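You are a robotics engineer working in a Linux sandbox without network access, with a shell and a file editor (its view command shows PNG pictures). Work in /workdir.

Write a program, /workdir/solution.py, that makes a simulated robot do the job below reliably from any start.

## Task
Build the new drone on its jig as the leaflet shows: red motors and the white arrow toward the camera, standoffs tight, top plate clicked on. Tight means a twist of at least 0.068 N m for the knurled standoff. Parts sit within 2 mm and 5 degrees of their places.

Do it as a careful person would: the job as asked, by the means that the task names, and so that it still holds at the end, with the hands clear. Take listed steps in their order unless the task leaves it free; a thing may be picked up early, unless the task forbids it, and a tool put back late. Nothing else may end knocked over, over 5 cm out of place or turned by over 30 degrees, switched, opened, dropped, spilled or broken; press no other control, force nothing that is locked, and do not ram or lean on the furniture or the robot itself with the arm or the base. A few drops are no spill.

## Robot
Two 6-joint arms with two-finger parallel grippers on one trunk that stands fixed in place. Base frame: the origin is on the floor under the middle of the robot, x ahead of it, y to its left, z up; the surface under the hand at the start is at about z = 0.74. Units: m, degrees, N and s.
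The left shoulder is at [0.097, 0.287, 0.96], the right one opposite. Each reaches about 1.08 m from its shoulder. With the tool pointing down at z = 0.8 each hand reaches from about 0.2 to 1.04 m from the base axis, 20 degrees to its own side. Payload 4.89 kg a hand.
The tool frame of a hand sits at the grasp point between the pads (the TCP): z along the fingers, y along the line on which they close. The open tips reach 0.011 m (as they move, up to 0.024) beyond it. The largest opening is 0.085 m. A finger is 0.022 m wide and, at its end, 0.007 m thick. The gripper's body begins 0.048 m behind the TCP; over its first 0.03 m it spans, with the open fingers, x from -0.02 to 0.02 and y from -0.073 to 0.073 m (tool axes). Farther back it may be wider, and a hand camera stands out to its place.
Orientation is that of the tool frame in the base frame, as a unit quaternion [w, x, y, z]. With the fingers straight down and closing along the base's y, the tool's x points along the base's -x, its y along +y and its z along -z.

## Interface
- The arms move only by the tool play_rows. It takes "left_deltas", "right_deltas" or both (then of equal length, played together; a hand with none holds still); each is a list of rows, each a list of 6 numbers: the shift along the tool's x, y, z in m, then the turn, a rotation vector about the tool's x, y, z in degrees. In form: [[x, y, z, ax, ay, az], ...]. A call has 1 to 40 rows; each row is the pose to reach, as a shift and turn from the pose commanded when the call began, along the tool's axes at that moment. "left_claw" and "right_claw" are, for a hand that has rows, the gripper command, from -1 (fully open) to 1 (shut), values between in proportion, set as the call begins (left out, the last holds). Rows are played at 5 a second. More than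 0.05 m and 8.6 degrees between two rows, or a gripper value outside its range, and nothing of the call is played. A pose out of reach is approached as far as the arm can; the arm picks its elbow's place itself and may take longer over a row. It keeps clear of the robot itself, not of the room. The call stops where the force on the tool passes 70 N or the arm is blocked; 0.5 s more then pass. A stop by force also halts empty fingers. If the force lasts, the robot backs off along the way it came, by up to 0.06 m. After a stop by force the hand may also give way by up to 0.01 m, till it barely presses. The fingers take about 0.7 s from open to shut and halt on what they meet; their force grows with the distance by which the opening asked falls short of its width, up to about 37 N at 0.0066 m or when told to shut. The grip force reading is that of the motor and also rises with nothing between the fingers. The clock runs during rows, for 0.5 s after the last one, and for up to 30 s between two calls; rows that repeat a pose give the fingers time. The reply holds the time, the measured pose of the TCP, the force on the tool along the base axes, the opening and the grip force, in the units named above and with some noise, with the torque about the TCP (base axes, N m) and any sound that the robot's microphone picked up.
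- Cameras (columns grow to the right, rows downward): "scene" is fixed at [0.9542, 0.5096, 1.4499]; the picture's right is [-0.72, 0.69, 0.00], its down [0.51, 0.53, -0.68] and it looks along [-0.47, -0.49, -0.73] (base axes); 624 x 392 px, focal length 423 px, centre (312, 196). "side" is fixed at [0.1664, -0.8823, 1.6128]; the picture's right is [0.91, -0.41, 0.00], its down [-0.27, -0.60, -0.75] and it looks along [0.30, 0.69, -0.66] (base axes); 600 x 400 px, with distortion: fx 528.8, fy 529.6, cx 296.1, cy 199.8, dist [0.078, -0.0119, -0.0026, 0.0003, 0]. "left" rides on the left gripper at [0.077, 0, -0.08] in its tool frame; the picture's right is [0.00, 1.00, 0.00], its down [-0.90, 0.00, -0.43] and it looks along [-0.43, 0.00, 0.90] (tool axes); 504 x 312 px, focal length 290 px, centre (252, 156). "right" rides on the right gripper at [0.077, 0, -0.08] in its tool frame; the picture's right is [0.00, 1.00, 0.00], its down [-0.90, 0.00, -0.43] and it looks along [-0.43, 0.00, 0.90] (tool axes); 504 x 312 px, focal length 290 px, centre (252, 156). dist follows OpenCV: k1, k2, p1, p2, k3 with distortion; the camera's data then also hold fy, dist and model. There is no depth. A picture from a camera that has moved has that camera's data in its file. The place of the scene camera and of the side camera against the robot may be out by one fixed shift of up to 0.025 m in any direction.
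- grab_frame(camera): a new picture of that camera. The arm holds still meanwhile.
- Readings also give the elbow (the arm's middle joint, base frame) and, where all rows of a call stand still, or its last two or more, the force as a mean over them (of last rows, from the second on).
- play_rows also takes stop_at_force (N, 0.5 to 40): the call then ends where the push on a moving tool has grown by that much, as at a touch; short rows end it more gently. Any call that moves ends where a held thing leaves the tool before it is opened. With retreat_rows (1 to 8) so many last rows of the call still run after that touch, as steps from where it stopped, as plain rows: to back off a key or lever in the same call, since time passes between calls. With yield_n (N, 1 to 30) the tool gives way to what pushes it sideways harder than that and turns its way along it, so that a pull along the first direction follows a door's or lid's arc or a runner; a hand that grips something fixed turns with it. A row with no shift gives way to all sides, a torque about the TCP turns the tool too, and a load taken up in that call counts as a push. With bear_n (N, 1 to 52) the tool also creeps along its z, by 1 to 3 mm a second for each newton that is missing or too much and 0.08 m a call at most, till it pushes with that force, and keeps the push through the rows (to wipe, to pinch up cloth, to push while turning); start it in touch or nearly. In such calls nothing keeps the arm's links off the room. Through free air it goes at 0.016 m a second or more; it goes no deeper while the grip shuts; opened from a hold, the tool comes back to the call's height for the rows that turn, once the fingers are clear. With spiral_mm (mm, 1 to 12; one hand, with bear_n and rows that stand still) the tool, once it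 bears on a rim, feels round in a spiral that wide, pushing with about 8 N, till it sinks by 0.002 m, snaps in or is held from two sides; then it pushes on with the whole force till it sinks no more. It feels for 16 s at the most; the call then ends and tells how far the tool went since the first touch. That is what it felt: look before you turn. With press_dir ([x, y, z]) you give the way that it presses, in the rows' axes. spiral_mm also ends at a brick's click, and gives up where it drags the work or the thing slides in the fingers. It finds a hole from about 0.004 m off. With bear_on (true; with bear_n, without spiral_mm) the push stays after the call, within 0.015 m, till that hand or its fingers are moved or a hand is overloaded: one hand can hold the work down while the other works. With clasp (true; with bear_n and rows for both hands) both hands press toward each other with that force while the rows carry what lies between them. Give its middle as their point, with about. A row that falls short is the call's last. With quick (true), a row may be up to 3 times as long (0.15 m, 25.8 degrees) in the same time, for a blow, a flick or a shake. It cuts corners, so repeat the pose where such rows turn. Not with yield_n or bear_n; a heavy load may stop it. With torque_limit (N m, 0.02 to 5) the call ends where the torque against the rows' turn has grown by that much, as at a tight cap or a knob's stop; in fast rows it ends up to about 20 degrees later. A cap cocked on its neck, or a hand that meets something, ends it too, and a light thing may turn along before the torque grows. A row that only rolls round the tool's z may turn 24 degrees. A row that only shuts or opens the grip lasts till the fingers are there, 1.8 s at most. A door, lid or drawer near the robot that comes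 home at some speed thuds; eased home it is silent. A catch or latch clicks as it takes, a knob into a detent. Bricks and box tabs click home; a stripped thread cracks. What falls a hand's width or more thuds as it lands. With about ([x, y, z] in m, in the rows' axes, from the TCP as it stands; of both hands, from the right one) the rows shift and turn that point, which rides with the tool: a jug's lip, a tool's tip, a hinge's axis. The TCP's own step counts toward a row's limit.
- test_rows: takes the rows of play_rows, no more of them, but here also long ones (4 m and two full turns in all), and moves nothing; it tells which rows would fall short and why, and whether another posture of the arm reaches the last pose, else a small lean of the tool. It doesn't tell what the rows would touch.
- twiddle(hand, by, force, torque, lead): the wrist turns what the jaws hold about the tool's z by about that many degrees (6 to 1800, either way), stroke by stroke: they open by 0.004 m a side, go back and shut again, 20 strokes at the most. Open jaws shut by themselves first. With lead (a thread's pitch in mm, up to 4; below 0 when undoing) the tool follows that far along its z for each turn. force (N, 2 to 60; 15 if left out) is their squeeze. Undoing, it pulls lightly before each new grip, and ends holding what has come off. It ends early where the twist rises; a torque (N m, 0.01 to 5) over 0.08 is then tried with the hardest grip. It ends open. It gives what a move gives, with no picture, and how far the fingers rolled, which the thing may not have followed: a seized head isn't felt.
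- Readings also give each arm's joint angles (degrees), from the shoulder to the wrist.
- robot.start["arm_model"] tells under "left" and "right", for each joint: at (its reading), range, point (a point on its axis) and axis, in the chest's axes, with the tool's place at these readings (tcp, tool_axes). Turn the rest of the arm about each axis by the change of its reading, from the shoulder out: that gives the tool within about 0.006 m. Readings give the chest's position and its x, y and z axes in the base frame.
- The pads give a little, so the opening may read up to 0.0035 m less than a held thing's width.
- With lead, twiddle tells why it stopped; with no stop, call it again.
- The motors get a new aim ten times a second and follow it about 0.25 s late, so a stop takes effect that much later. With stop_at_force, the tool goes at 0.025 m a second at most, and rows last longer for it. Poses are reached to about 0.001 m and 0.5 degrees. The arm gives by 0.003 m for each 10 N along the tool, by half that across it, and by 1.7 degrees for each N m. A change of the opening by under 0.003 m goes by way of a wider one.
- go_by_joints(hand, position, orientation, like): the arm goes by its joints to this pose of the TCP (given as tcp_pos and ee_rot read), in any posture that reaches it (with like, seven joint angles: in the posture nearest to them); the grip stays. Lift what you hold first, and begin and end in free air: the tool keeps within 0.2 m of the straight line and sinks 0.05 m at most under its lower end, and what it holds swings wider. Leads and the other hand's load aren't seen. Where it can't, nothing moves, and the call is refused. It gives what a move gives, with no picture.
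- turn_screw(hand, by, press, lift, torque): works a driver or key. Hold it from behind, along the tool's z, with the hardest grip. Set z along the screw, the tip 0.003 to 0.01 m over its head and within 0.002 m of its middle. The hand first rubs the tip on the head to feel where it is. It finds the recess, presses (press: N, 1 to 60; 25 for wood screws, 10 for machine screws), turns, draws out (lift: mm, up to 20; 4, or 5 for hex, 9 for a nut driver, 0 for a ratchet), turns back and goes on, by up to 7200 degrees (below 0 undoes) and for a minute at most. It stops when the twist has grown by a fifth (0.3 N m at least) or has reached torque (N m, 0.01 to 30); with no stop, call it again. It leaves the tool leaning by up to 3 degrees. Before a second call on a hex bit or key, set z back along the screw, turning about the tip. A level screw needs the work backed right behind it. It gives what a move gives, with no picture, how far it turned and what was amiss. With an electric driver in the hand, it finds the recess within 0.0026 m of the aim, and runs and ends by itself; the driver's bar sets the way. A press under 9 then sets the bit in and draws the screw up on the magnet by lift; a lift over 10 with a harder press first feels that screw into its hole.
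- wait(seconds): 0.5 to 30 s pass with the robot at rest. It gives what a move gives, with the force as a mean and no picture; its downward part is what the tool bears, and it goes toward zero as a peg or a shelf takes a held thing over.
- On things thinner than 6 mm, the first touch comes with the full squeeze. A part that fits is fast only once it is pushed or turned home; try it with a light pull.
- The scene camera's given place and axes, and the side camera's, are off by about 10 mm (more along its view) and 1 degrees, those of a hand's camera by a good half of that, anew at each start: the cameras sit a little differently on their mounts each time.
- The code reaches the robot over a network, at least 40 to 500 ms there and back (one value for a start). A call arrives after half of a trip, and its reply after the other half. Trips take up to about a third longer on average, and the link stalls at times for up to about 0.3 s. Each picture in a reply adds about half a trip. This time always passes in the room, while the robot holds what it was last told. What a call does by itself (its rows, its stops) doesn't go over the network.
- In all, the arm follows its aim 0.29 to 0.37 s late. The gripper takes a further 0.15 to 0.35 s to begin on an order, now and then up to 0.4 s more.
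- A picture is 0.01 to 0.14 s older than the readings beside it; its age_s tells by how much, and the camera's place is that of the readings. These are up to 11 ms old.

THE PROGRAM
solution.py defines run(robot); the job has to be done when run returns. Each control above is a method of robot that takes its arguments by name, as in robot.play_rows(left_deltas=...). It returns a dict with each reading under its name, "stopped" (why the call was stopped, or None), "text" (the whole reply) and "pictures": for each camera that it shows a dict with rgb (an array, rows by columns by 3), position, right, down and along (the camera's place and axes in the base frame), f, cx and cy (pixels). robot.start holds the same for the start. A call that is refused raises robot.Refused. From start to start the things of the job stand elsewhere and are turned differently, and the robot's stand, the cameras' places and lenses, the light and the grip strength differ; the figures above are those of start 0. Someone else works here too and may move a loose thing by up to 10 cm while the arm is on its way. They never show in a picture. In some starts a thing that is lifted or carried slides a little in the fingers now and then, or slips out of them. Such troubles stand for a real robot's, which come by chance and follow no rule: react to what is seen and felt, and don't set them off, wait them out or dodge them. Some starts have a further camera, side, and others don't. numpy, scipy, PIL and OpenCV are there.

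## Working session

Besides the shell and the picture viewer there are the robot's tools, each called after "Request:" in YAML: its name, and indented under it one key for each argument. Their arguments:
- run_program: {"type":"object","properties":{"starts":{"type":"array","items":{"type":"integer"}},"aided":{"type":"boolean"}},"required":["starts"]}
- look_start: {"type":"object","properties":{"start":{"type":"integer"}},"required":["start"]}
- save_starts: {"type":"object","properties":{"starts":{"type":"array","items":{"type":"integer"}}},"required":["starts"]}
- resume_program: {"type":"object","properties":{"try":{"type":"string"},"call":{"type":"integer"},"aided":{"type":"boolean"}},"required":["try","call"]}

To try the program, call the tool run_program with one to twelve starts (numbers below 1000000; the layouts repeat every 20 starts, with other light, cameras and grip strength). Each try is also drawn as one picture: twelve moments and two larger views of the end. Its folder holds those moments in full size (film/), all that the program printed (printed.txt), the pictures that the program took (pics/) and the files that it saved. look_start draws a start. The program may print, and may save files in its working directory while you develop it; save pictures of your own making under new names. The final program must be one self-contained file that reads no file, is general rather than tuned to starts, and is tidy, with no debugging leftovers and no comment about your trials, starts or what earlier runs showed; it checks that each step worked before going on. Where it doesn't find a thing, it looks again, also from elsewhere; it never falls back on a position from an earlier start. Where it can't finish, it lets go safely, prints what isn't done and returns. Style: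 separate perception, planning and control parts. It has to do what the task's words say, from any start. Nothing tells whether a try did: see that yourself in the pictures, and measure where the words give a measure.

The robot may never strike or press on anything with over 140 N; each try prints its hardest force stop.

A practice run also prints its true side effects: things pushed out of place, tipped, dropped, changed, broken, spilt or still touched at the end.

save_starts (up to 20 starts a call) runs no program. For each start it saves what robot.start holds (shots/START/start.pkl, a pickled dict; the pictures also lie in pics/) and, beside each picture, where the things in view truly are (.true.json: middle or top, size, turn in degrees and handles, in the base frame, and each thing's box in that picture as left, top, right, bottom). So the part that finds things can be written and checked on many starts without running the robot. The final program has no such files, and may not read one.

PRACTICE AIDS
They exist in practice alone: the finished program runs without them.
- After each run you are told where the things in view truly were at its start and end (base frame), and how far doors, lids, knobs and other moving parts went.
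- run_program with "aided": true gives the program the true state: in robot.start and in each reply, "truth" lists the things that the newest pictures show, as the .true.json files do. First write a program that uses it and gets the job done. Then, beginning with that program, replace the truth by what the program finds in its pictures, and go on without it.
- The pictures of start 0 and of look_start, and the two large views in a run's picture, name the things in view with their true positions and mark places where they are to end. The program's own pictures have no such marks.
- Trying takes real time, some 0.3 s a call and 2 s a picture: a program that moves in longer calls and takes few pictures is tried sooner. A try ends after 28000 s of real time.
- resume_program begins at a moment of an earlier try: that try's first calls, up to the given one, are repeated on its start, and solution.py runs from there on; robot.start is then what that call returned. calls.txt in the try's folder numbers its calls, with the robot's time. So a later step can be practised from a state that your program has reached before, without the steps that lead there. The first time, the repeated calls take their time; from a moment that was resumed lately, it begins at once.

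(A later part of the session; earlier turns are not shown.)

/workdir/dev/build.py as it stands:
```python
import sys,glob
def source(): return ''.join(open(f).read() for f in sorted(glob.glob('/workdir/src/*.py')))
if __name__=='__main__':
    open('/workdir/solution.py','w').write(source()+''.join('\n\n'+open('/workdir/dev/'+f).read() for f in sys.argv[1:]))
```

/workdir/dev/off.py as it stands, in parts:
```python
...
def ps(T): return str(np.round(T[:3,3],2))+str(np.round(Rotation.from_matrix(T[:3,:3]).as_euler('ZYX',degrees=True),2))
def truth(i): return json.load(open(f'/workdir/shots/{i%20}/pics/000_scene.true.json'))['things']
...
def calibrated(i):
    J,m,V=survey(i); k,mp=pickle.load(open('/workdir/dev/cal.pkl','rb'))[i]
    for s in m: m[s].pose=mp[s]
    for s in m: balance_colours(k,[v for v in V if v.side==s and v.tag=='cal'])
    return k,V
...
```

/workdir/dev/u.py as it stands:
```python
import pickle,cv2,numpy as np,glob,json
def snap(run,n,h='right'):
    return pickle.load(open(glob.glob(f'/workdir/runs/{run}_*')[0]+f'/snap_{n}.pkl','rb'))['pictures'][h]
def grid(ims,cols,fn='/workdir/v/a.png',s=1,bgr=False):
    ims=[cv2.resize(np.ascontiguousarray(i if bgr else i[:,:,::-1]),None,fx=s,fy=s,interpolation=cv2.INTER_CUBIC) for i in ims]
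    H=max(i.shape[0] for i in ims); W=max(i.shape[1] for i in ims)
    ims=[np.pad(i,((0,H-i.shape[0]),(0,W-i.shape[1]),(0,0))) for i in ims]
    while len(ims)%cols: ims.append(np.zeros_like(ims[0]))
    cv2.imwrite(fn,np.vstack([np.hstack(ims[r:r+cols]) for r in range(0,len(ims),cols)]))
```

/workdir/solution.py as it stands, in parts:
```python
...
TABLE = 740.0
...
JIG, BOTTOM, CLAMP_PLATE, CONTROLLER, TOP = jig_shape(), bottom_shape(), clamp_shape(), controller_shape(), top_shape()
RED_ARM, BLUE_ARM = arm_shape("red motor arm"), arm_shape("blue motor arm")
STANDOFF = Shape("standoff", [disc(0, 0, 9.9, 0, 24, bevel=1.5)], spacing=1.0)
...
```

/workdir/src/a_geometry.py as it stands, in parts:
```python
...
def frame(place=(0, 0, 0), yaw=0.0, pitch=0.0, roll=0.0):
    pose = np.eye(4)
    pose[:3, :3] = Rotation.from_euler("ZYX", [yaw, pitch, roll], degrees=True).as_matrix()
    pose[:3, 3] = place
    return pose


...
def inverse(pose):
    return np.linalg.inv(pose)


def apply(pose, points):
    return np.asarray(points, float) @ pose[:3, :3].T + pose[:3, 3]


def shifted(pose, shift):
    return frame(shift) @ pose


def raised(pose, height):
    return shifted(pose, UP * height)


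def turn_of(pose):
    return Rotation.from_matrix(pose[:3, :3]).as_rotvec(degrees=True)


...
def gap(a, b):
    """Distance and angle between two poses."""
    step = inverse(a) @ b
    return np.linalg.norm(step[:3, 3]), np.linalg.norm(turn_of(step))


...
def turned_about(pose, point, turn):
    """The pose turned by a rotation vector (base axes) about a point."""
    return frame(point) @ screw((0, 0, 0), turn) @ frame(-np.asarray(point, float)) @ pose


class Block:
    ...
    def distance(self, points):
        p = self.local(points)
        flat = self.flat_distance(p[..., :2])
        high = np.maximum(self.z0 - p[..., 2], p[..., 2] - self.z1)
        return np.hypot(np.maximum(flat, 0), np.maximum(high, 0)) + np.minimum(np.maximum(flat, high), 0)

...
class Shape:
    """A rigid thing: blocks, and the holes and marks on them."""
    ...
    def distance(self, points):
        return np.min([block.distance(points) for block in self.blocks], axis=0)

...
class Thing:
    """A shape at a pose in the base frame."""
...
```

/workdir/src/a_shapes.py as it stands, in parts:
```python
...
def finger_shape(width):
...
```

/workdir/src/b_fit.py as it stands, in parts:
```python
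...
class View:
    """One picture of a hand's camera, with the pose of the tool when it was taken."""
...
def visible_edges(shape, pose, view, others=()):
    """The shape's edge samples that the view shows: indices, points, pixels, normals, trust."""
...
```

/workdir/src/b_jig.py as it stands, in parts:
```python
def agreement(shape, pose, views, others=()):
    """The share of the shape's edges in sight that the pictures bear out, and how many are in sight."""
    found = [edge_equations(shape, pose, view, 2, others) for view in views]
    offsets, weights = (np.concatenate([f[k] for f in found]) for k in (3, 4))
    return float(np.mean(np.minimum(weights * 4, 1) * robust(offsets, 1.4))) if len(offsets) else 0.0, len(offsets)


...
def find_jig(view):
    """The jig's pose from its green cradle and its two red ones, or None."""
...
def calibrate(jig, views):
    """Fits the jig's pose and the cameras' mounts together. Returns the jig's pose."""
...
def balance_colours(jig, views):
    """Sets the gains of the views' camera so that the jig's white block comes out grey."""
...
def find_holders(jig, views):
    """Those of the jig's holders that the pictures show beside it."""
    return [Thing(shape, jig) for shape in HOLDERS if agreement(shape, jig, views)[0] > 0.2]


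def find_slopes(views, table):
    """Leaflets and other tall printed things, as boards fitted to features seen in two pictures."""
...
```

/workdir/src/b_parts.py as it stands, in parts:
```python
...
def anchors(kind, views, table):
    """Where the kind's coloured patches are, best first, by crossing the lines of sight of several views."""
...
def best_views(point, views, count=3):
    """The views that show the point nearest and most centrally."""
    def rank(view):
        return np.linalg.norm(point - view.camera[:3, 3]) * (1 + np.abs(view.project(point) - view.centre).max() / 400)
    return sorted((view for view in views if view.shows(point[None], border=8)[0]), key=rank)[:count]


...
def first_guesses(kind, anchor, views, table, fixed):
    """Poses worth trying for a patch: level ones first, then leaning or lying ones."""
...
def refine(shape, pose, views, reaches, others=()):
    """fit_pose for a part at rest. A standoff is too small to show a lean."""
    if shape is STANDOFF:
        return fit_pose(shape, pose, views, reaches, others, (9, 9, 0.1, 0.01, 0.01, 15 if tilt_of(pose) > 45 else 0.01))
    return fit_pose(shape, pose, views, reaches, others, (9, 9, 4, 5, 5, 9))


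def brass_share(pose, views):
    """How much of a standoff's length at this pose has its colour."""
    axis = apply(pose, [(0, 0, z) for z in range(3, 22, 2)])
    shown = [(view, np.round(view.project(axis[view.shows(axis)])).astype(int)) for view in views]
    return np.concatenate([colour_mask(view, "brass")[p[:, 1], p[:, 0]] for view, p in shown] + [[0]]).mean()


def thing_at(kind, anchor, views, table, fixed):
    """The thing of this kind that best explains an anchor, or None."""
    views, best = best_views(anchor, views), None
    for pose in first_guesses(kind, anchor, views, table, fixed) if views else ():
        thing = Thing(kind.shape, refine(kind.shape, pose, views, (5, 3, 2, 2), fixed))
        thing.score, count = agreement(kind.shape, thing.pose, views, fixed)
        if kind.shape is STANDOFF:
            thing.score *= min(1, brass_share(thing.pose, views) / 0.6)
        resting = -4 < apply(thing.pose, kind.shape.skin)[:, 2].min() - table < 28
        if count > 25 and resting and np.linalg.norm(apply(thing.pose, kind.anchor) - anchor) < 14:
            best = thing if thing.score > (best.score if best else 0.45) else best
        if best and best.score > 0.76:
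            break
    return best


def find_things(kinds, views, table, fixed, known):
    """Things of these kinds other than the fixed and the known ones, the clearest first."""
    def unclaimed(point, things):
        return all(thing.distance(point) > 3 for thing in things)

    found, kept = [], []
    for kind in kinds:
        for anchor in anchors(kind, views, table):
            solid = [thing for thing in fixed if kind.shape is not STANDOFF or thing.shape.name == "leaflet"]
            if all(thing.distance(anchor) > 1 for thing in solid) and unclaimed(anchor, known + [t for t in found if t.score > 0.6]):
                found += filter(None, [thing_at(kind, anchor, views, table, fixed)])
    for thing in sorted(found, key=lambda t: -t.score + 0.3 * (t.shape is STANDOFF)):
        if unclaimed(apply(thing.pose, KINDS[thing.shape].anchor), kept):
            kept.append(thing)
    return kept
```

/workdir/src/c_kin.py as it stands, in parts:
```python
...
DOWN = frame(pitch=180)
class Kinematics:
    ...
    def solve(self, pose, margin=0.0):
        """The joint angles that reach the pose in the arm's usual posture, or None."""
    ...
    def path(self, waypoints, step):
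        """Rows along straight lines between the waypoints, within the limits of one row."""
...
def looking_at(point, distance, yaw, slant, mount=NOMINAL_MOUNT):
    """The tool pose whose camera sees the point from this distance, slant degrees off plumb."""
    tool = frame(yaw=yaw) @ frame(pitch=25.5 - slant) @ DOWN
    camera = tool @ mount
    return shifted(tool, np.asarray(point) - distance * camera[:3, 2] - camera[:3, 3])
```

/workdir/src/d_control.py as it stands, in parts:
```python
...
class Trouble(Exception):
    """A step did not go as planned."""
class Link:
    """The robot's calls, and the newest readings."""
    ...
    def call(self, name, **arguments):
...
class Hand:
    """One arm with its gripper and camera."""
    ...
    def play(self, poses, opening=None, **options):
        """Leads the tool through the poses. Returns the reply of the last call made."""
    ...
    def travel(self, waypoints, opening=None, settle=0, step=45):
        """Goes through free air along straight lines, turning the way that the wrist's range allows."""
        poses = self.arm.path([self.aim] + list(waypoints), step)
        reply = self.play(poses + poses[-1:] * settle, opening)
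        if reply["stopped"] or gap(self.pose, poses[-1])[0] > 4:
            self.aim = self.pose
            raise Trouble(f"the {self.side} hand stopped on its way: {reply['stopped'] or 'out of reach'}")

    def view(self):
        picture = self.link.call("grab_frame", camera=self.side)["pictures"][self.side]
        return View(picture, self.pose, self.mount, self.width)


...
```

```bash
cd /workdir/dev; cat > t7.py <<'E'
from off import *
for i,sh,nm in ((2,BOTTOM,'bottom'),(11,BOTTOM,'bottom'),(0,BLUE_ARM,'blue')):
    J,V=calibrated(i); V=[v for v in V if v.tag=='survey']; kind=KINDS[sh]
    fixed=[Thing(JIG,J)]+find_holders(J,V)
    print(i,[(np.round(np.array(t['centre'])*1000),t['yaw'],t['tilt']) for t in truth(i) if nm in t['name']])
    for a in anchors(kind,V,J[2,3]):
        if fixed[0].distance(a)<1: continue
        vs=best_views(a,V); print(' anchor',np.round(a,1),len(vs))
        for pose in first_guesses(kind,a,vs,J[2,3],fixed):
            p=refine(sh,pose,vs,(5,3,2,2),fixed); q=refine(sh,p,vs,(5,3,2,2),fixed)
            print('   ',ps(pose),'->',ps(p),'%.2f'%agreement(sh,p,vs,fixed)[0],'->',ps(q),'%.2f'%agreement(sh,q,vs,fixed)[0],'%.1f'%(apply(p,sh.skin)[:,2].min()-J[2,3]))
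E
python3 t7.py
```

```text
2 [(array([524., 185., 764.]), -116.0, 10)]
 anchor [ 614.7 -201.2  759.1] 3
 anchor [612.2 -49.8 777.1] 3
 anchor [909.9 -16.3 777.1] 3
    [923.58 -71.07 758.07][-76.   0.   0.] -> [922.51 -71.93 761.84][-78.76  -2.55   0.82] 0.29 -> [922.91 -73.19 761.4 ][-80.15  -3.7   -0.94] 0.30 18.9
    [927.34 -70.55 759.71][-80.   0.  24.] -> [928.1  -73.59 761.66][-80.59  -2.63  31.3 ] 0.36 -> [929.47 -72.9  761.87][-80.07  -3.04  38.79] 0.38 6.4
    [931.4  -65.43 751.12][-72.   8.  16.] -> [932.69 -65.01 752.38][-71.05   8.52  22.06] 0.34 -> [932.7  -65.11 753.92][-71.4    8.05  29.08] 0.37 -4.2
 anchor [ 606.3 -203.3  766.6] 3
 anchor [474.  210.1 759.1] 1
    [525.64 187.13 740.07][-24.   0.   0.] -> [526.6  186.55 741.81][-25.58  -2.35   4.76] 0.43 -> [527.02 186.17 741.66][-26.24  -3.29   5.56] 0.44 -1.7
    [526.98 184.95 748.3 ][-28.  -8.   8.] -> [529.01 184.48 747.91][-27.09 -10.23   5.24] 0.62 -> [529.02 184.45 747.81][-27.06 -10.31   5.01] 0.61 -5.5
    [526.46 183.87 748.3 ][-24.  -8.  -8.] -> [528.96 184.54 747.88][-27.23 -10.43   4.41] 0.61 -> [529.01 184.45 747.85][-27.07 -10.3    5.01] 0.61 -5.6
11 [(array([540., -36., 758.]), -86.0, 6)]
 anchor [ 631.2 -150.2  759.6] 3
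    [621.4  -94.55 740.63][100.   0.   0.] -> [620.23 -93.05 739.  ][99.92  4.06  5.26] 0.28 -> [620.07 -92.4  738.98][98.73  5.79  8.15] 0.30 -7.8
    [ 687.95 -135.43  748.86][12. -8.  8.] -> [ 687.22 -134.81  749.82][12.71 -7.1  13.88] 0.27 -> [ 686.89 -134.42  752.94][11.5  -9.05 19.04] 0.26 -2.1
    [ 689.98 -141.93  765.25][  8. -24.   0.] -> [ 688.32 -142.31  769.94][  7.17 -24.15  -2.28] 0.21 -> [ 687.78 -141.99  770.93][  8.36 -23.79  -7.06] 0.22 -0.1
 anchor [485.4 -39.5 758.1] 3
    [541.77 -35.54 739.13][4. 0. 0.] -> [541.48 -35.6  741.9 ][ 2.96 -1.43  1.58] 0.62 -> [541.43 -34.81 745.35][ 3.24 -3.62  4.43] 0.71 -0.4
    [538.5  -20.15 739.13][20.  0.  0.] -> [539.13 -19.49 740.59][19.36 -1.48  1.78] 0.35 -> [539.14 -19.12 741.02][19.25 -1.99  2.68] 0.35 -1.8
    [541.91 -36.83 739.32][0. 0. 8.] -> [541.18 -36.3  740.99][ 1.68 -0.08  4.67] 0.56 -> [541.49 -35.4  743.39][ 2.75 -2.32  3.74] 0.64 -1.5
    [541.95 -38.17 739.32][ 4.  0. -8.] -> [541.64 -36.27 739.32][ 2.75 -1.02 -0.24] 0.57 -> [541.41 -35.61 742.26][ 2.8  -1.56  2.53] 0.61 -2.1
0 [(array([717., 300., 760.]), -50.0, 0), (array([ 776., -182.,  760.]), -106.0, 0)]
 anchor [747.1 266.  750.9] 3
    [677.49 355.15 732.86][-52.   0.   0.] -> [673.12 352.33 739.78][-49.88   0.37   0.81] 0.81 -> [673.11 352.32 739.82][-49.87   0.35   0.9 ] 0.81 -1.0
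    [655.62 332.5  732.86][-36.   0.   0.] -> [656.34 334.04 736.03][-37.17  -1.09   0.57] 0.42 -> [658.48 336.93 736.36][-39.    -1.04   0.83] 0.44 -3.7
    [670.5  351.12 748.77][-48.   8.  -0.] -> [673.09 352.3  739.9 ][-49.85   0.45   0.79] 0.81 -> [673.11 352.32 739.82][-49.88   0.35   0.89] 0.81 -1.1
    [675.13 353.39 733.55][-48.   0.  16.] -> [672.92 352.24 740.16][-49.82   0.42   2.23] 0.80 -> [673.11 352.32 739.82][-49.87   0.35   0.97] 0.81 -1.1
 anchor [ 752.5 -223.2  777.9] 2
    [ 787.43 -115.61  759.86][-108.    0.    0.] -> [ 795.06 -116.93  738.51][-106.25   -0.71    0.31] 0.80 -> [ 795.41 -116.81  737.82][-106.17   -0.49   -0.04] 0.80 -1.3
    [ 756.43 -110.14  759.86][-92.   0.   0.] -> [ 763.78 -110.37  753.05][-93.09   3.1   -5.45] 0.31 -> [ 770.21 -111.47  745.5 ][-95.75   1.97  -7.27] 0.32 5.5
    [ 791.07 -120.48  744.98][-108.   -8.   16.] -> [ 794.93 -117.18  738.8 ][-106.45   -1.69    9.11] 0.69 -> [ 795.28 -116.82  738.08][-106.07   -0.39    0.51] 0.80 -1.8
    [ 793.5  -121.65  744.29][-112.   -8.    0.] -> [ 795.24 -116.9   738.21][-106.29   -0.75    0.05] 0.80 -> [ 795.42 -116.8   737.82][-106.16   -0.47   -0.04] 0.80 -1.5
```

```bash
cd /workdir; python3 - <<'E'
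p='src/b_parts.py'; s=open(p).read()
old=s[s.index('def thing_at(kind'):s.index('def find_things')]
new='''def rated(shape, pose, views, others):
    """The thing at this pose, with a score for how well the views bear it out."""
    thing = Thing(shape, pose)
    thing.score, count = agreement(shape, pose, views, others)
    thing.score *= min(1, count / 30, brass_share(pose, views) / 0.6 if shape is STANDOFF else 1)
    return thing


def thing_at(kind, anchor, views, table, fixed):
    """The thing of this kind that best explains an anchor, or None."""
    views, best = best_views(anchor, views), None
    for pose in first_guesses(kind, anchor, views, table, fixed) if views else ():
        thing = rated(kind.shape, refine(kind.shape, pose, views, (5, 3, 2, 2), fixed), views, fixed)
        if thing.score > 0.4:
            thing = rated(kind.shape, refine(kind.shape, thing.pose, views, (3, 2, 2), fixed), views, fixed)
        resting = -8 < apply(thing.pose, kind.shape.skin)[:, 2].min() - table < 32
        if resting and np.linalg.norm((apply(thing.pose, kind.anchor) - anchor) * (1, 1, 0.5)) < 16:
            best = thing if thing.score > (best.score if best else 0.45) else best
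        if best and best.score > 0.76:
            break
    return best


'''
s=s.replace(old,new)
open(p,'w').write(s)
E
cd dev; (OMP_NUM_THREADS=1 python3 t6.py 0 1 2 3 4 5 6 > /tmp/a.txt & OMP_NUM_THREADS=1 python3 t6.py 7 8 9 11 12 13 15 > /tmp/b.txt; wait); cat /tmp/a.txt /tmp/b.txt | grep -E '!|MISSING \[.+\]|0\.[45]'
```

```text
1 8s cam0.92 blu0.88 cla0.82 red0.82 red0.81 blu0.75 fli0.75 bot0.74 top0.73 sta0.87 sta0.81!(d152,y0,t0/0) sta0.77 sta0.76 MISSING []
2 8s cam0.89 cla0.85 fli0.85 red0.84 red0.84 top0.78 blu0.77 blu0.71 sta0.93 bot0.61!(d5,y-1,t11/10) sta0.91 sta0.74 sta0.48 MISSING ['bottom plate']
4 10s cam0.92 blu0.85 blu0.84 fli0.84 red0.81 cla0.81 bot0.74 top0.74 red0.73 sta0.85 sta0.80 sta0.70 sta0.57 MISSING []
9 11s cam0.94 fli0.83 blu0.81 red0.81 cla0.80 red0.78 top0.74 blu0.74 bot0.72 sta0.88 sta0.84 fli0.49!(d146,y-131,t11/0) sta0.77 sta0.75 MISSING []
12 9s cam0.93 red0.86 fli0.86 blu0.84 red0.83 cla0.82 blu0.77 bot0.74 top0.73 sta0.93 sta0.85 sta0.84 sta0.59 MISSING []
```

```bash
cd /workdir; head -c 900 runs/009_start14/calls.txt; echo; tail -n 3 runs/008_start4/calls.txt | cut -c1-200; ls runs/009_start14 runs/007_start0; sed -n 1,200p runs/009_start14/log.txt | cut -c1-90 | awk 'NR>18' | head -50; df -h /workdir | tail -1
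```

```text
1 2.2 s play_rows
2 3.4 s play_rows
3 5.7 s play_rows
4 6.7 s play_rows
5 7.7 s play_rows
6 8.7 s play_rows
7 10.5 s play_rows
8 11.5 s play_rows
9 12.6 s play_rows
10 13.6 s play_rows
11 15.4 s play_rows
12 16.4 s play_rows
13 17.4 s play_rows
14 18.4 s play_rows
15 21.4 s play_rows
16 25.1 s play_rows
17 28.7 s play_rows
18 31.3 s play_rows
19 33.6 s play_rows
20 35.2 s play_rows
21 36.2 s go_by_joints
22 37.2 s play_rows
23 39.0 s play_rows
24 40.1 s go_by_joints
25 41.1 s play_rows
26 43.9 s play_rows
27 44.9 s go_by_joints
28 45.9 s play_rows
29 47.1 s play_rows
30 48.1 s go_by_joints
31 49.2 s play_rows
32 50.4 s play_rows
33 51.4 s go_by_joints
34 52.4 s play_rows
35 54.2 s play_rows
36 55.2 s play_rows
37 56.2 s play_rows
38 57.3 s play_rows
39 58.3 s play_rows
40 59.3 s play_rows
41 60.3 s play_rows
42 61.3 s play_rows
43 62.3 s play_rows
44 63.3 s play_rows
45 64.3 s play_rows

44 61.4 s grab_frame
45 64.7 s play_rows
46 64.8 s grab_frame
runs/007_start0:
calls.txt
film.png
log.txt
o.pkl
printed.txt
solution.py

runs/009_start14:
calls.txt
film.png
log.txt
printed.txt
solution.py
plain    t=35.2 [-0.7 -0.4  2.9] [ 0.4 -0.2  0.1]
 joints  t=36.2 [ 0.1  0.7 -0.2] [ 0.2  0.  -0.1]
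 same    t=37.2 [ 0.2  0.7 -0.1] [ 0.2 -0.1 -0.1]
plain    t=39.0 [-2.1  1.  -0.2] [-0.   0.   0.1]
 joints  t=40.1 [-0.3 -0.6 -0.4] [ 0.1 -0.1 -0.1]
 same    t=41.1 [-0.4 -0.6 -0.3] [ 0.1 -0.1 -0.1]
plain    t=43.9 [ 1.9  0.4 -0.2] [0.1 0.1 0.1]
 joints  t=44.9 [ 0.6 -0.5 -0.4] [0.1 0.2 0.1]
 same    t=45.9 [ 0.6 -0.4 -0.4] [0.1 0.2 0.1]
plain    t=47.1 [-0.2 -2.4  0.7] [-0.2 -0.2  0. ]
 joints  t=48.1 [ 0.5 -0.3  0.4] [-0.2 -0.1  0.2]
 same    t=49.2 [ 0.5 -0.3  0.4] [-0.1 -0.1  0.2]
plain    t=50.4 [ 0.8 -2.2  1.2] [-0.2 -0.1 -0.2]
 joints  t=51.4 [ 0.1  0.  -0.1] [-0.1 -0.2 -0.2]
 same    t=52.4 [ 0.1  0.  -0. ] [-0.1 -0.2 -0.2]
plain    t=54.2 [ 0.5 -0.2 -1.7] [ 0.1  0.1 -0. ]
 saf     t=55.2 [ 0.4 -0.1 -0.8] [ 0.   0.1 -0. ]
 saf     t=56.2 [ 1.2  0.2 -0.9] [ 0.   0.1 -0. ]
 saf     t=57.3 [-0.3  0.5 -1. ] [ 0.   0.1 -0. ]
 saf     t=58.3 [ 0.5  1.1 -1.2] [ 0.   0.2 -0. ]
 saf     t=59.3 [ 0.5  1.  -0. ] [ 0.   0.2 -0. ]
 yield   t=60.3 [ 0.5  1.1 -0.1] [ 0.   0.2 -0. ]
 yield   t=61.3 [ 0.5  1.1 -0.2] [ 0.   0.2 -0. ]
 yield   t=62.3 [ 1.1  0.5 -0.1] [ 0.   0.2 -0. ]
 bear    t=63.3 [ 1.3  0.3 -1.4] [ 0.   0.1 -0. ]
 bear    t=64.3 [ 1.1  0.4 -2.1] [ 0.   0.1 -0. ]
 bear    t=65.3 [ 1.1  0.4 -2.1] [ 0.   0.1 -0. ]
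0.0851
right_gripper_force: 0.2
right_joint angles: [19.9, 30.8, 0.0, 88.8, 119.5, 89.9, 39.5]
right_elbow: [0.2636, -0.3396, 1.3234]
right joints allow a turn about the tool's z of: [130.0, -210.0]
chest position: [0.0, 0.0001, 0.9599]
chest axes: [[1.0, 0.0, 0.0], [0.0, 1.0, 0.0], [0.0, 0.0, 1.0]] None
plain    t=67.4 [ 0.8 -1.  -1.3] [-0.3 -0.  -0.1]
 saf     t=68.4 [ 0.5 -0.3 -0.4] [-0.3 -0.  -0.2]
 saf     t=69.4 [ 0.5 -0.4 -0.5] [-0.2 -0.  -0.2]
 saf     t=70.4 [ 0.3 -0.4  0.5] [-0.2 -0.  -0.2]
 saf     t=71.4 [ 0.2 -0.4 -0.8] [-0.3 -0.  -0.2]
 saf     t=72.4 [ 0.5 -0.5 -0.7] [-0.3 -0.  -0.2]
 yield   t=73.5 [ 0.3 -0.4 -0.6] [-0.2 -0.  -0.2]
 yield   t=74.5 [ 0.6 -0.4 -0.7] [-0.2 -0.  -0.2]
 yield   t=75.5 [ 0.4 -0.4 -0.5] [-0.2 -0.  -0.2]
 bear    t=76.5 [ 0.4 -0.4 -1.7] [-0.2 -0.  -0.2]
 bear    t=77.5 [ 0.4 -0.5 -2.8] [-0.2 -0.  -0.2]
 bear    t=78.5 [ 0.3 -0.4 -4. ] [-0.2 -0.  -0.2]
 0.0851
right_gripper_force: 0.0
right_joint angles: [31.6, 40.5, 0.0, 77.3, 117.7, 90.2, 17.0]
right_elbow: [0.2908, -0.2694, 1.282]
/dev/vda        252G  1.7G   80G   3% /
```

```bash
cd /workdir; sed -n 1,18p runs/009_start14/log.txt | cut -c1-70
cat > dev/x_harness.py <<'E'
import pickle, json, time, os, glob, traceback
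np.set_printoptions(suppress=True, linewidth=200)
def ps(T): return str(np.round(T[:3,3],2))+str(np.round(Rotation.from_matrix(T[:3,:3]).as_euler('ZYX',degrees=True),2))
LOG=open('log.txt','w')
def log(*a): print(*a,file=LOG,flush=True)
class Logged:
    def __init__(s,robot,n=0): s.robot,s.start,s.Refused,s.n,s.views=robot,robot.start,robot.Refused,n,[]
    def __getattr__(s,name):
        def f(**a):
            try: r=getattr(s.robot,name)(**a)
            except s.Refused as e: log('REFUSED',name,e); raise
            s.n+=1
            side=a.get('hand') or a.get('camera') or ('left' if 'left_deltas' in a else 'right')
            if name=='grab_frame' or 'time' not in r: log('  #%d'%s.n,name,side); return r
            o={k.replace(side+'_',''):(round(v,2) if isinstance(v,float) else v) for k,v in a.items() if 'deltas' not in k and k!='hand'}
            first=r['text'].split('time:')[0].strip().replace('\n',' | ')
            extra=[l for l in r['text'].split('\n') if 'sound' in l.lower() or 'heard' in l.lower()]
            log('  #%d %.0fs'%(s.n,r['time']),side[0],name if name!='play_rows' else 'rows%d'%len(a[side+'_deltas']),o or '',np.round(np.array(r[side+'_tcp_pos'])*1000,1),'F',r[side+'_ft_force'],'w%.1f'%(r[side+'_width']*1000),'g%.0f'%r[side+'_gripper_force'],r['stopped'] or '',first[:400],*extra)
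            return r
        return f
class _P(pickle.Pickler):
    def persistent_id(s,o):
        if isinstance(o,Logged): return 'ROBOT'
        return _G.get(id(o)) if isinstance(o,(type,Shape)) else None
class _U(pickle.Unpickler):
    def persistent_load(s,n): return globals()[n]
_G={id(v):k for k,v in list(globals().items()) if isinstance(v,Shape) or (isinstance(v,type) and v.__module__==Shape.__module__)}
View.__getstate__=lambda s:{k:v for k,v in s.__dict__.items() if k not in('slopes','edge_maps','fingers')}|{'w':s.fingers.blocks[0].pose[1,3]}
def _set(s,d):
    s.__dict__.update(d); s.fingers=finger_shape(round(-2*(d['w']+3.75)))
    smooth=cv2.GaussianBlur(s.rgb.astype(np.float32),(0,0),0.6); s.slopes=[cv2.Scharr(smooth,cv2.CV_32F,*o)/32 for o in((1,0),(0,1))]
View.__setstate__=_set
def dump(o,fn):
    with open(fn,'wb') as f: _P(f).dump(o)
def load(fn):
    with open(fn,'rb') as f: return _U(f).load()
def checkpoint(job,tag):
    r=job.link.readings; job.link.readings={k:v for k,v in r.items() if k!='pictures'}
    dump(job,'ck_%d_%.1f.pkl'%(ROBOT.n,r['time'])); job.link.readings=r; log('CHECKPOINT',ROBOT.n,tag)
def begin(robot):
    """None for a fresh start, else the saved job."""
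    global ROBOT
    ROBOT=Logged(robot)
    if robot.start['time']<1: return None
    start=os.getcwd().split('_start')[-1]
    c=[(abs(float(f[:-4].split('_')[-1])-robot.start['time'])>0.35,-os.path.getmtime(f),f) for f in glob.glob(f'/workdir/runs/*_start{start}/ck_*.pkl')]
    bad,_,f=min(c); assert not bad,'no checkpoint'
    job=load(f); ROBOT.n=int(f.split('_')[-2]); job.link.readings=robot.start; log('RESUMED',f); return job
_view=Hand.view
def _saved_view(s,*a,**k):
    v=_view(s,*a,**k); os.makedirs('v',exist_ok=True); dump(v,'v/%03d.pkl'%ROBOT.n); return v
Hand.view=_saved_view
E
cat > src/b_scene.py <<'E'


class Scene:
    """What stands where: the jig and its fixed company, the loose parts, and the parts built in."""

    def __init__(self, jig, views):
        self.jig, self.table = jig, jig[2, 3]
        self.fixed = [Thing(JIG, jig)] + find_holders(jig, views) + find_slopes(views, self.table)
        self.loose, self.built = [], []

    def things(self, *but):
        return [thing for thing in self.fixed + self.loose + self.built if thing not in but]

    def missing(self, shape):
        return KINDS[shape].count - sum(thing.shape is shape for thing in self.loose + self.built)

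    def add_found(self, shapes, views):
        """Searches the views for things of these shapes, and keeps as many as are missing."""
        for thing in find_things([KINDS[shape] for shape in shapes], views, self.table, self.fixed, self.loose + self.built):
            if thing.shape is CAMERA_BOX:
                self.fixed.append(thing)
            elif self.missing(thing.shape) > 0:
                self.loose.append(thing)
E
python3 - <<'E'
p='/workdir/src/d_control.py'; s=open(p).read()
s=s.replace("gap(self.pose, poses[-1])[0] > 4:","gap(self.pose, poses[-1])[0] > 9:")
s=s.replace('''    def view(self):''','''    def settle(self, goal, point=(0, 0, 0), within=0.4, tries=5):
        """Corrects the tool's pose by its readings till a point that rides with it is over its goal."""
        for attempt in range(tries + 1):
            miss = apply(goal, point) - apply(self.pose, point)
            turn = turn_of(goal @ inverse(self.pose))
            if attempt == tries or (np.linalg.norm(miss * (1, 1, 0.5)) < within and np.linalg.norm(turn) < 0.6):
                return miss
            aim = turned_about(self.aim, apply(self.aim, point), turn if np.linalg.norm(turn) > 0.45 else 0 * turn)
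            self.play([shifted(aim, miss)] * 2)

    def view(self):''')
open(p,'w').write(s)
E
cat > src/e_job.py <<'E'


# ======================================================================================
# The job
# ======================================================================================
PARKS = {"left": frame((400, 520, 1050)) @ DOWN, "right": frame((400, -520, 1050)) @ DOWN}
# Views as (x, y, z) from the jig, distance, yaw and slant.
ROUND_THE_JIG = [((0, 0, 15), 240, yaw, slant) for yaw, slant in ((-70, 40), (0, 0), (0, 50), (80, 40), (160, 20))]
SWEEPS = {"right": [((x, -215, 0), 310, 0, 15) for x in (-200, -70, 60)] + [((170, -200, 0), 330, 0, 25), ((230, -130, 40), 380, 0, 50),
          ((230, 0, 40), 380, 0, 50), ((150, 20, 0), 330, 0, 25), ((-70, 20, 0), 310, 0, 15), ((-200, 20, 0), 310, 0, 15)],
          "left": [((x, 260, 0), 310, 0, 15) for x in (-200, -70, 60)] + [((170, 260, 0), 330, 0, 25), ((230, 330, 40), 380, 0, 50),
          ((230, 200, 40), 380, 0, 50)]}


class Job:
    def __init__(self, robot):
        self.link = Link(robot)
        self.hands = {side: Hand(self.link, side) for side in ("right", "left")}
        self.scene = None

    def use(self, side):
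        """The hand of this side, with the other one out of its way."""
        for hand in self.hands.values():
            if hand.side != side and gap(hand.aim, PARKS[hand.side])[0] > 10:
                hand.travel([raised(hand.aim, max(0, 1000 - hand.aim[2, 3])), PARKS[hand.side]])
        return self.hands[side]

    def locate_jig(self):
        hand = self.use("right")
        for x, y in ((600, -50), (620, 60), (600, -150), (520, 0), (700, -50), (500, -150)):
            hand.travel([looking_at((x, y, TABLE), 440, 0, 15)], settle=2)
            jig = find_jig(hand.view())
            if jig is not None:
                return jig
        raise Trouble("the jig was not found")

    def survey(self):
        jig, views = self.locate_jig(), {}
        for side, mirror in (("right", 1), ("left", -1)):
            hand, views[side] = self.use(side), []
            for place, distance, yaw, slant in SWEEPS[side] + ROUND_THE_JIG:
                pose = looking_at(apply(jig, place), distance, yaw * mirror, slant)
                if hand.arm.solve(pose, 5) is not None:
                    hand.travel([pose], settle=2)
                    views[side].append(hand.view())
        everything = views["right"] + views["left"]
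        jig = calibrate(jig, [view for view in everything if len(visible_edges(JIG, jig, view)[0]) > 200])
        for own in views.values():
            balance_colours(jig, own)
        self.scene = Scene(jig, everything)
        self.scene.add_found(KINDS, everything)
E
cat > dev/x_pre.py <<'E'
def run(robot):
    job=begin(robot)
    job=Job(ROBOT); t=time.time(); job.survey(); log('real',time.time()-t)
    log('jig',ps(job.scene.jig),[t.shape.name for t in job.scene.fixed])
    for t in job.scene.loose: log(t.shape.name,ps(t.pose),'%.2f'%t.score)
    log('MISSING',[s.name for s in KINDS if job.scene.missing(s)>0])
    ROBOT.wait(seconds=0.5); job.link.call('wait',seconds=0.5)
    checkpoint(job,'survey')
E
python3 dev/build.py x_harness.py x_pre.py
```

```text
first    t=3.4 [ 0.4  2.7 -1.2] [-0.2 -0.3  0. ]
long     t=5.7 [ 0.  -2.3 -0.8] [ 0.  -0.1  0. ]
 tiny    t=6.7 [ 0.1 -2.1 -0.9] [ 0.  -0.1  0. ]
 tiny    t=7.7 [ 0.  -2.1 -0.9] [ 0.  -0.1  0. ]
 tiny    t=8.7 [ 0.  -2.1 -0.9] [ 0.  -0.1  0. ]
long     t=10.5 [1.2 0.  0.2] [ 0.  -0.1  0. ]
 tiny    t=11.5 [1.  0.  0.2] [ 0.  -0.1  0. ]
 tiny    t=12.6 [1.  0.  0.2] [ 0.  -0.1  0. ]
 tiny    t=13.6 [1.  0.  0.2] [ 0.  -0.1  0. ]
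long     t=15.4 [ 1.2 -0.7  0.2] [ 0.  -0.1  0. ]
 tiny    t=16.4 [ 1.1 -0.7  0.2] [ 0.  -0.1  0. ]
 tiny    t=17.4 [ 1.1 -0.7  0.2] [ 0.  -0.1  0. ]
 tiny    t=18.4 [ 1.1 -0.7  0.2] [ 0.  -0.1  0. ]
tail     t=21.4 [ 0.6 -0.   0.3] [0.1 0.2 0.2]
tail     t=25.1 [-0.3 -0.1  0.3] [-0.2  0.2  0. ]
tail     t=28.7 [ 0.6 -0.3 -0.2] [-0.1 -0.1  0.2]
tail     t=31.3 [-0.8  1.1  1. ] [0.1 0.2 0. ]
tail     t=33.6 [-2.  -0.3  0.6] [ 0.   0.  -0.4]
```

Request:
run_program:
  starts: [0,4,14]

```text
start 0: the program ran to its end; ended at 106 s after 56 calls; force stops 0; side effects: none; picture: runs/010_start0/film.png
truly, at the start (base frame, m): bottom plate middle [0.434, 0.285, 0.752], turned -16.0 degrees; red motor arm middle [0.624, -0.166, 0.76], turned 101.0 degrees; red motor arm middle [0.683, 0.153, 0.76], turned 46.0 degrees; blue motor arm middle [0.717, 0.3, 0.76], turned -50.0 degrees; blue motor arm middle [0.776, -0.182, 0.76], turned -106.0 degrees; clamp plate middle [0.493, -0.023, 0.752], turned -142.0 degrees; flight controller middle [0.477, -0.096, 0.745], turned 7.0 degrees; knurled standoff middle [0.528, -0.166, 0.752], turned 45.0 degrees; knurled standoff middle [0.436, 0.12, 0.752], turned 5.0 degrees; knurled standoff middle [0.55, 0.235, 0.755], turned 108.0 degrees; knurled standoff middle [0.643, 0.231, 0.752], turned -34.0 degrees; top plate middle [0.596, -0.296, 0.751], turned -24.0 degrees; camera box middle [0.556, 0.375, 0.75], turned -85.0 degrees; brown flat box right front ear middle [0.508, 0.493, 0.741], turned to -0.0 degrees (shut 90.0, open 0.0); brown flat box right side middle [0.605, 0.493, 0.741], turned to -0.0 degrees (shut 90.0, open 0.0); brown flat box front wall middle [0.509, 0.6, 0.741], turned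 to -0.0 degrees (shut 90.0, open 0.0)
truly, at the end (base frame, m): bottom plate middle [0.434, 0.285, 0.752], turned -16.0 degrees; red motor arm middle [0.624, -0.166, 0.76], turned 101.0 degrees; red motor arm middle [0.683, 0.153, 0.76], turned 46.0 degrees; blue motor arm middle [0.717, 0.3, 0.76], turned -50.0 degrees; blue motor arm middle [0.776, -0.182, 0.76], turned -106.0 degrees; clamp plate middle [0.493, -0.023, 0.752], turned -142.0 degrees; flight controller middle [0.477, -0.096, 0.745], turned 7.0 degrees; knurled standoff middle [0.528, -0.166, 0.752], turned 45.0 degrees; knurled standoff middle [0.436, 0.12, 0.752], turned 5.0 degrees; knurled standoff middle [0.55, 0.235, 0.755], turned 108.0 degrees; knurled standoff middle [0.643, 0.231, 0.752], turned -34.0 degrees; top plate middle [0.596, -0.296, 0.751], turned -24.0 degrees; drone leaflet middle [0.922, 0.111, 0.873], turned -94.0 degrees; camera box middle [0.556, 0.375, 0.75], turned -85.0 degrees; timer cover middle [0.716, -0.6, 0.777], turned -90.0 degrees
truly, parts that move: brown flat box right front ear turns from 90 (shut) to 0 (open) degrees: -0 at the start, -0 to -0 on the way, -0 at the end; brown flat box right side turns from 90 (shut) to 0 (open) degrees: -0 at the start, -0 to -0 on the way, -0 at the end; brown flat box front wall turns from 90 (shut) to 0 (open) degrees: -0 at the start, -0 to -0 on the way, -0 at the end; brown flat box inner wall turns from 90 (shut) to 0 (open) degrees: -0 at the start, -0 to -0 on the way, -0 at the end; brown flat box wall top turns from 90 (shut) to 0 (open) degrees: -0 at the start, -0 to -0 on the way, -0 at the end; brown flat box right back ear turns from 90 (shut) to 0 (open) degrees: 0 at the start, 0 to 0 on the way, 0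 at the end; brown flat box right lid wing turns from 90 (shut) to 0 (open) degrees: 0 at the start, 0 to 0 on the way, 0 at the end

start 4: the program ran to its end; ended at 106 s after 56 calls; force stops 0; side effects: none; picture: runs/010_start4/film.png
truly, at the start (base frame, m): bottom plate middle [0.441, 0.22, 0.763], turned -180.0 degrees; red motor arm middle [0.701, -0.186, 0.76], turned -79.0 degrees; red motor arm middle [0.644, 0.351, 0.76], turned 143.0 degrees; blue motor arm middle [0.543, 0.152, 0.76], turned -159.0 degrees; blue motor arm middle [0.722, -0.03, 0.76], turned -85.0 degrees; clamp plate middle [0.38, -0.055, 0.747], turned -123.0 degrees; flight controller middle [0.436, -0.184, 0.745], turned -154.0 degrees; knurled standoff middle [0.446, -0.111, 0.752], turned -109.0 degrees; knurled standoff middle [0.738, 0.058, 0.752], turned 93.0 degrees; knurled standoff middle [0.574, 0.277, 0.752], turned -24.0 degrees; knurled standoff middle [0.637, -0.268, 0.752], turned 103.0 degrees; top plate middle [0.538, -0.193, 0.751], turned -82.0 degrees; camera box middle [0.506, 0.375, 0.75], turned -85.0 degrees; brown flat box right side middle [0.555, 0.493, 0.741], turned to -0.0 degrees (shut 90.0, open 0.0); brown flat box right back ear middle [0.65, 0.493, 0.741], turned to 0.0 degrees (shut 90.0, open 0.0); brown flat box right front ear middle [0.458, 0.493, 0.741], turned to -0.0 degrees (shut 90.0, open 0.0)
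truly, at the end (base frame, m): bottom plate middle [0.441, 0.22, 0.763], turned -180.0 degrees; red motor arm middle [0.701, -0.186, 0.76], turned -79.0 degrees; red motor arm middle [0.644, 0.351, 0.76], turned 143.0 degrees; blue motor arm middle [0.543, 0.152, 0.76], turned -159.0 degrees; blue motor arm middle [0.722, -0.03, 0.76], turned -85.0 degrees; clamp plate middle [0.38, -0.055, 0.747], turned -123.0 degrees; flight controller middle [0.436, -0.184, 0.745], turned -154.0 degrees; knurled standoff middle [0.446, -0.111, 0.752], turned -109.0 degrees; knurled standoff middle [0.738, 0.058, 0.752], turned 93.0 degrees; knurled standoff middle [0.574, 0.277, 0.752], turned -24.0 degrees; knurled standoff middle [0.637, -0.268, 0.752], turned 103.0 degrees; top plate middle [0.538, -0.193, 0.751], turned -82.0 degrees; drone leaflet middle [0.88, 0.03, 0.873], turned -84.0 degrees; timer cover middle [0.666, -0.6, 0.777], turned -90.0 degrees; camera box middle [0.506, 0.375, 0.75], turned -85.0 degrees
truly, parts that move: brown flat box right side turns from 90 (shut) to 0 (open) degrees: -0 at the start, -0 to -0 on the way, -0 at the end; brown flat box right back ear turns from 90 (shut) to 0 (open) degrees: 0 at the start, 0 to 0 on the way, 0 at the end; brown flat box right front ear turns from 90 (shut) to 0 (open) degrees: -0 at the start, -0 to -0 on the way, -0 at the end; brown flat box inner wall turns from 90 (shut) to 0 (open) degrees: -0 at the start, -0 to -0 on the way, -0 at the end; brown flat box wall top turns from 90 (shut) to 0 (open) degrees: -0 at the start, -0 to -0 on the way, -0 at the end; brown flat box front wall turns from 90 (shut) to 0 (open) degrees: -0 at the start, -0 to -0 on the way, -0 at the end; brown flat box right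 lid wing turns from 90 (shut) to 0 (open) degrees: 0 at the start, 0 to 0 on the way, 0 at the end

start 14: the program ran to its end; ended at 107 s after 56 calls; force stops 0; side effects: none; picture: runs/010_start14/film.png
truly, at the start (base frame, m): bottom plate middle [0.5, 0.315, 0.762], turned 116.0 degrees; red motor arm middle [0.657, -0.113, 0.76], turned 82.0 degrees; red motor arm middle [0.731, 0.38, 0.76], turned -172.0 degrees; blue motor arm middle [0.694, 0.244, 0.76], turned 138.0 degrees; blue motor arm middle [0.479, -0.069, 0.76], turned -119.0 degrees; clamp plate middle [0.576, -0.138, 0.747], turned -172.0 degrees; flight controller middle [0.588, -0.073, 0.745], turned 35.0 degrees; knurled standoff middle [0.783, 0.073, 0.752], turned 72.0 degrees; knurled standoff middle [0.547, 0.168, 0.745], turned -2.0 degrees; knurled standoff middle [0.514, 0.039, 0.752], turned 32.0 degrees; knurled standoff middle [0.778, -0.002, 0.752], turned -25.0 degrees; top plate middle [0.751, -0.16, 0.751], turned 12.0 degrees; camera box middle [0.556, 0.425, 0.75], turned -85.0 degrees; brown flat box right back ear middle [0.7, 0.543, 0.741], turned to 0.0 degrees (shut 90.0, open 0.0); brown flat box right side middle [0.605, 0.543, 0.741], turned to -0.0 degrees (shut 90.0, open 0.0); brown flat box right lid wing middle [0.796, 0.553, 0.741], turned to 0.0 degrees (shut 90.0, open 0.0)
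truly, at the end (base frame, m): bottom plate middle [0.5, 0.315, 0.762], turned 116.0 degrees; red motor arm middle [0.657, -0.113, 0.76], turned 82.0 degrees; red motor arm middle [0.731, 0.38, 0.76], turned -172.0 degrees; blue motor arm middle [0.694, 0.244, 0.76], turned 138.0 degrees; blue motor arm middle [0.479, -0.069, 0.76], turned -119.0 degrees; clamp plate middle [0.576, -0.138, 0.747], turned -172.0 degrees; flight controller middle [0.588, -0.073, 0.745], turned 35.0 degrees; knurled standoff middle [0.783, 0.073, 0.752], turned 72.0 degrees; knurled standoff middle [0.547, 0.168, 0.745], turned -2.0 degrees; knurled standoff middle [0.514, 0.039, 0.752], turned 32.0 degrees; knurled standoff middle [0.778, -0.002, 0.752], turned -25.0 degrees; top plate middle [0.751, -0.16, 0.751], turned 12.0 degrees; drone leaflet middle [0.952, -0.001, 0.873], turned -100.0 degrees; camera box middle [0.556, 0.425, 0.75], turned -85.0 degrees; timer cover middle [0.716, -0.55, 0.777], turned -90.0 degrees
truly, parts that move: brown flat box right back ear turns from 90 (shut) to 0 (open) degrees: 0 at the start, 0 to 0 on the way, 0 at the end; brown flat box right side turns from 90 (shut) to 0 (open) degrees: -0 at the start, -0 to -0 on the way, -0 at the end; brown flat box right lid wing turns from 90 (shut) to 0 (open) degrees: 0 at the start, 0 to 0 on the way, 0 at the end; brown flat box right front ear turns from 90 (shut) to 0 (open) degrees: -0 at the start, -0 to -0 on the way, -0 at the end; brown flat box inner wall turns from 90 (shut) to 0 (open) degrees: -0 at the start, -0 to -0 on the way, -0 at the end; brown flat box wall top turns from 90 (shut) to 0 (open) degrees: -0 at the start, -0 to -0 on the way, -0 at the end
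```

```bash
cd /workdir/runs; for s in 0 4 14; do grep -v '  #' 010_start$s/log.txt; done; grep -c . 010_start0/calls.txt; tail -n 2 010_start0/calls.txt; ls 010_start0; du -sh 010_start0; sed -n 3,5p 010_start0/log.txt
```

```text
real 110.77056002616882
jig [646.04  -0.1  739.81][0.03 0.   0.  ] ['jig', 'rack', 'stand', 'block', 'leaflet', 'leaflet', 'leaflet']
clamp plate [492.53 -22.09 743.46][38.17 -0.03  8.17] 0.81
flight controller [477.35 -96.06 739.55][96.91  0.25 -0.07] 0.80
top plate [ 596.15 -296.33  739.72][65.54 -0.63  1.44] 0.74
bottom plate [433.98 285.22 738.86][74.23  0.86 -0.68] 0.73
blue motor arm [ 793.16 -115.89  741.27][-105.01    0.71    0.98] 0.70
standoff [435.96 120.05 739.82][ 0. -0.  0.] 0.90
standoff [549.66 234.64 742.84][-0. -0.  0.] 0.82
standoff [ 528.12 -166.03  739.83][ 0. -0.  0.] 0.79
red motor arm [1386.75  597.38  772.81][31.87 15.17 10.99] 0.47
MISSING ['red motor arm', 'blue motor arm', 'standoff']
CHECKPOINT 56 survey
real 108.98117852210999
jig [596.    -0.05 740.22][0.04 0.   0.  ] ['jig', 'rack', 'stand', 'block', 'leaflet', 'leaflet', 'leaflet', 'leaflet', 'leaflet', 'camera box']
flight controller [ 435.89 -183.    739.77][-63.26   3.33   0.49] 0.85
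clamp plate [379.75 -55.03 740.48][56.78 -0.61  0.  ] 0.84
bottom plate [437.16 219.03 750.71][-89.97   0.72 -17.31] 0.76
top plate [ 538.19 -191.98  740.5 ][8.19 1.92 2.16] 0.74
MISSING ['red motor arm', 'blue motor arm', 'standoff']
CHECKPOINT 56 survey
real 108.77444195747375
jig [645.94  49.98 739.78][0.01 0.   0.  ] ['jig', 'rack', 'stand', 'block', 'leaflet', 'leaflet', 'leaflet', 'camera box']
flight controller [588.11 -73.09 739.9 ][124.49  -0.72  -1.22] 0.90
red motor arm [ 647.21 -180.21  739.83][81.51 -0.36  0.02] 0.86
clamp plate [ 576.11 -138.03  739.98][ 7.86  1.11 -0.54] 0.84
red motor arm [799.13 390.27 740.02][-171.79    0.27   -0.08] 0.83
top plate [ 752.25 -160.01  738.43][101.61   0.11   0.75] 0.76
bottom plate [498.   314.97 748.2 ][-153.77   -7.24   -2.7 ] 0.71
blue motor arm [512.05  -8.96 740.03][-119.01    0.34   -0.22] 0.70
standoff [513.44  38.78 739.77][ 0. -0. -0.] 0.88
standoff [546.53 155.82 744.78][-92.98  90.   179.15] 0.82
MISSING ['blue motor arm', 'standoff']
CHECKPOINT 56 survey
56
55 104.5 s wait
56 105.8 s wait
calls.txt
ck_56_105.8.pkl
film
film.png
log.txt
pics
printed.txt
solution.py
v
24M	010_start0
  #3 grab_frame right
  #4 6s r rows8  [ 430.6 -218.4  954.5] F [-0.6, 0.2, -0.4] w85.2 g0  
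  #5 grab_frame right
```

```bash
cd /workdir/dev; cat >> off.py <<'E'
import os
_cwd=os.getcwd(); os.chdir('/tmp'); exec(open('/workdir/dev/x_harness.py').read()); os.chdir(_cwd); ROBOT=None
def rundir(r,s=None): return glob.glob('/workdir/runs/%03d_start%s'%(r,'*' if s is None else s))[0]
def ck(r,s,n=None):
    fs=sorted(glob.glob(rundir(r,s)+'/ck_%s_*.pkl'%('*' if n is None else n)),key=os.path.getmtime); return load(fs[-1])
def views(r,s,ns=None,job=None):
    """Saved views; with job, they get its calibrated mounts."""
    out=[]
    for f in sorted(glob.glob(rundir(r,s)+'/v/*.pkl'),key=lambda f:int(os.path.basename(f)[:-4])):
        n=int(os.path.basename(f)[:-4])
        if ns is None or n in ns:
            v=load(f); v.n=n; out.append(v)
            v.side=[l for l in open(rundir(r,s)+'/log.txt') if l.startswith('  #%d grab'%n)][0].split()[-1]
            if job: v.mount=job.hands[v.side].mount
    return out
E
cat > t7.py <<'E'
from off import *
for s in (0,4,14):
    job=ck(10,s); V=views(10,s,job=job)[1:]
    for t in job.scene.fixed:
        if t.shape.name=='leaflet': print(s,ps(t.pose),t.shape.blocks[0].half)
V=views(10,4)
grid([v.rgb for v in V],5,s=0.6)
E
python3 t7.py
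```

```text
0 [819.94  77.78 739.81][-93.55   0.    59.92] [241.61545646 150.        ]
0 [694.94 -34.57 739.81][-70.36   0.    43.39] [370.99678919 150.        ]
0 [555.03  27.8  739.81][-87.4    0.    55.17] [287.82532884 150.        ]
4 [778.46  39.91 740.22][-83.69   0.    59.78] [242.95198209 150.        ]
4 [657.55  53.6  740.22][-110.97    0.     50.37] [377.90244419 150.        ]
4 [488.37  39.3  740.22][-81.4    0.    44.69] [311.49493295 150.        ]
4 [666.81 123.65 740.22][-123.8     0.     64.03] [323.97721588 150.        ]
4 [ 692.17 -101.19  740.22][15.62  0.   60.95] [318.27803626 150.        ]
14 [854.42  21.33 739.78][-99.96   0.    60.07] [251.43655695 150.        ]
14 [718.19   8.6  739.78][-64.32   0.    72.74] [319.11134438 150.        ]
14 [705.74  82.79 739.78][36.69  0.   74.93] [301.14529401 150.        ]
```

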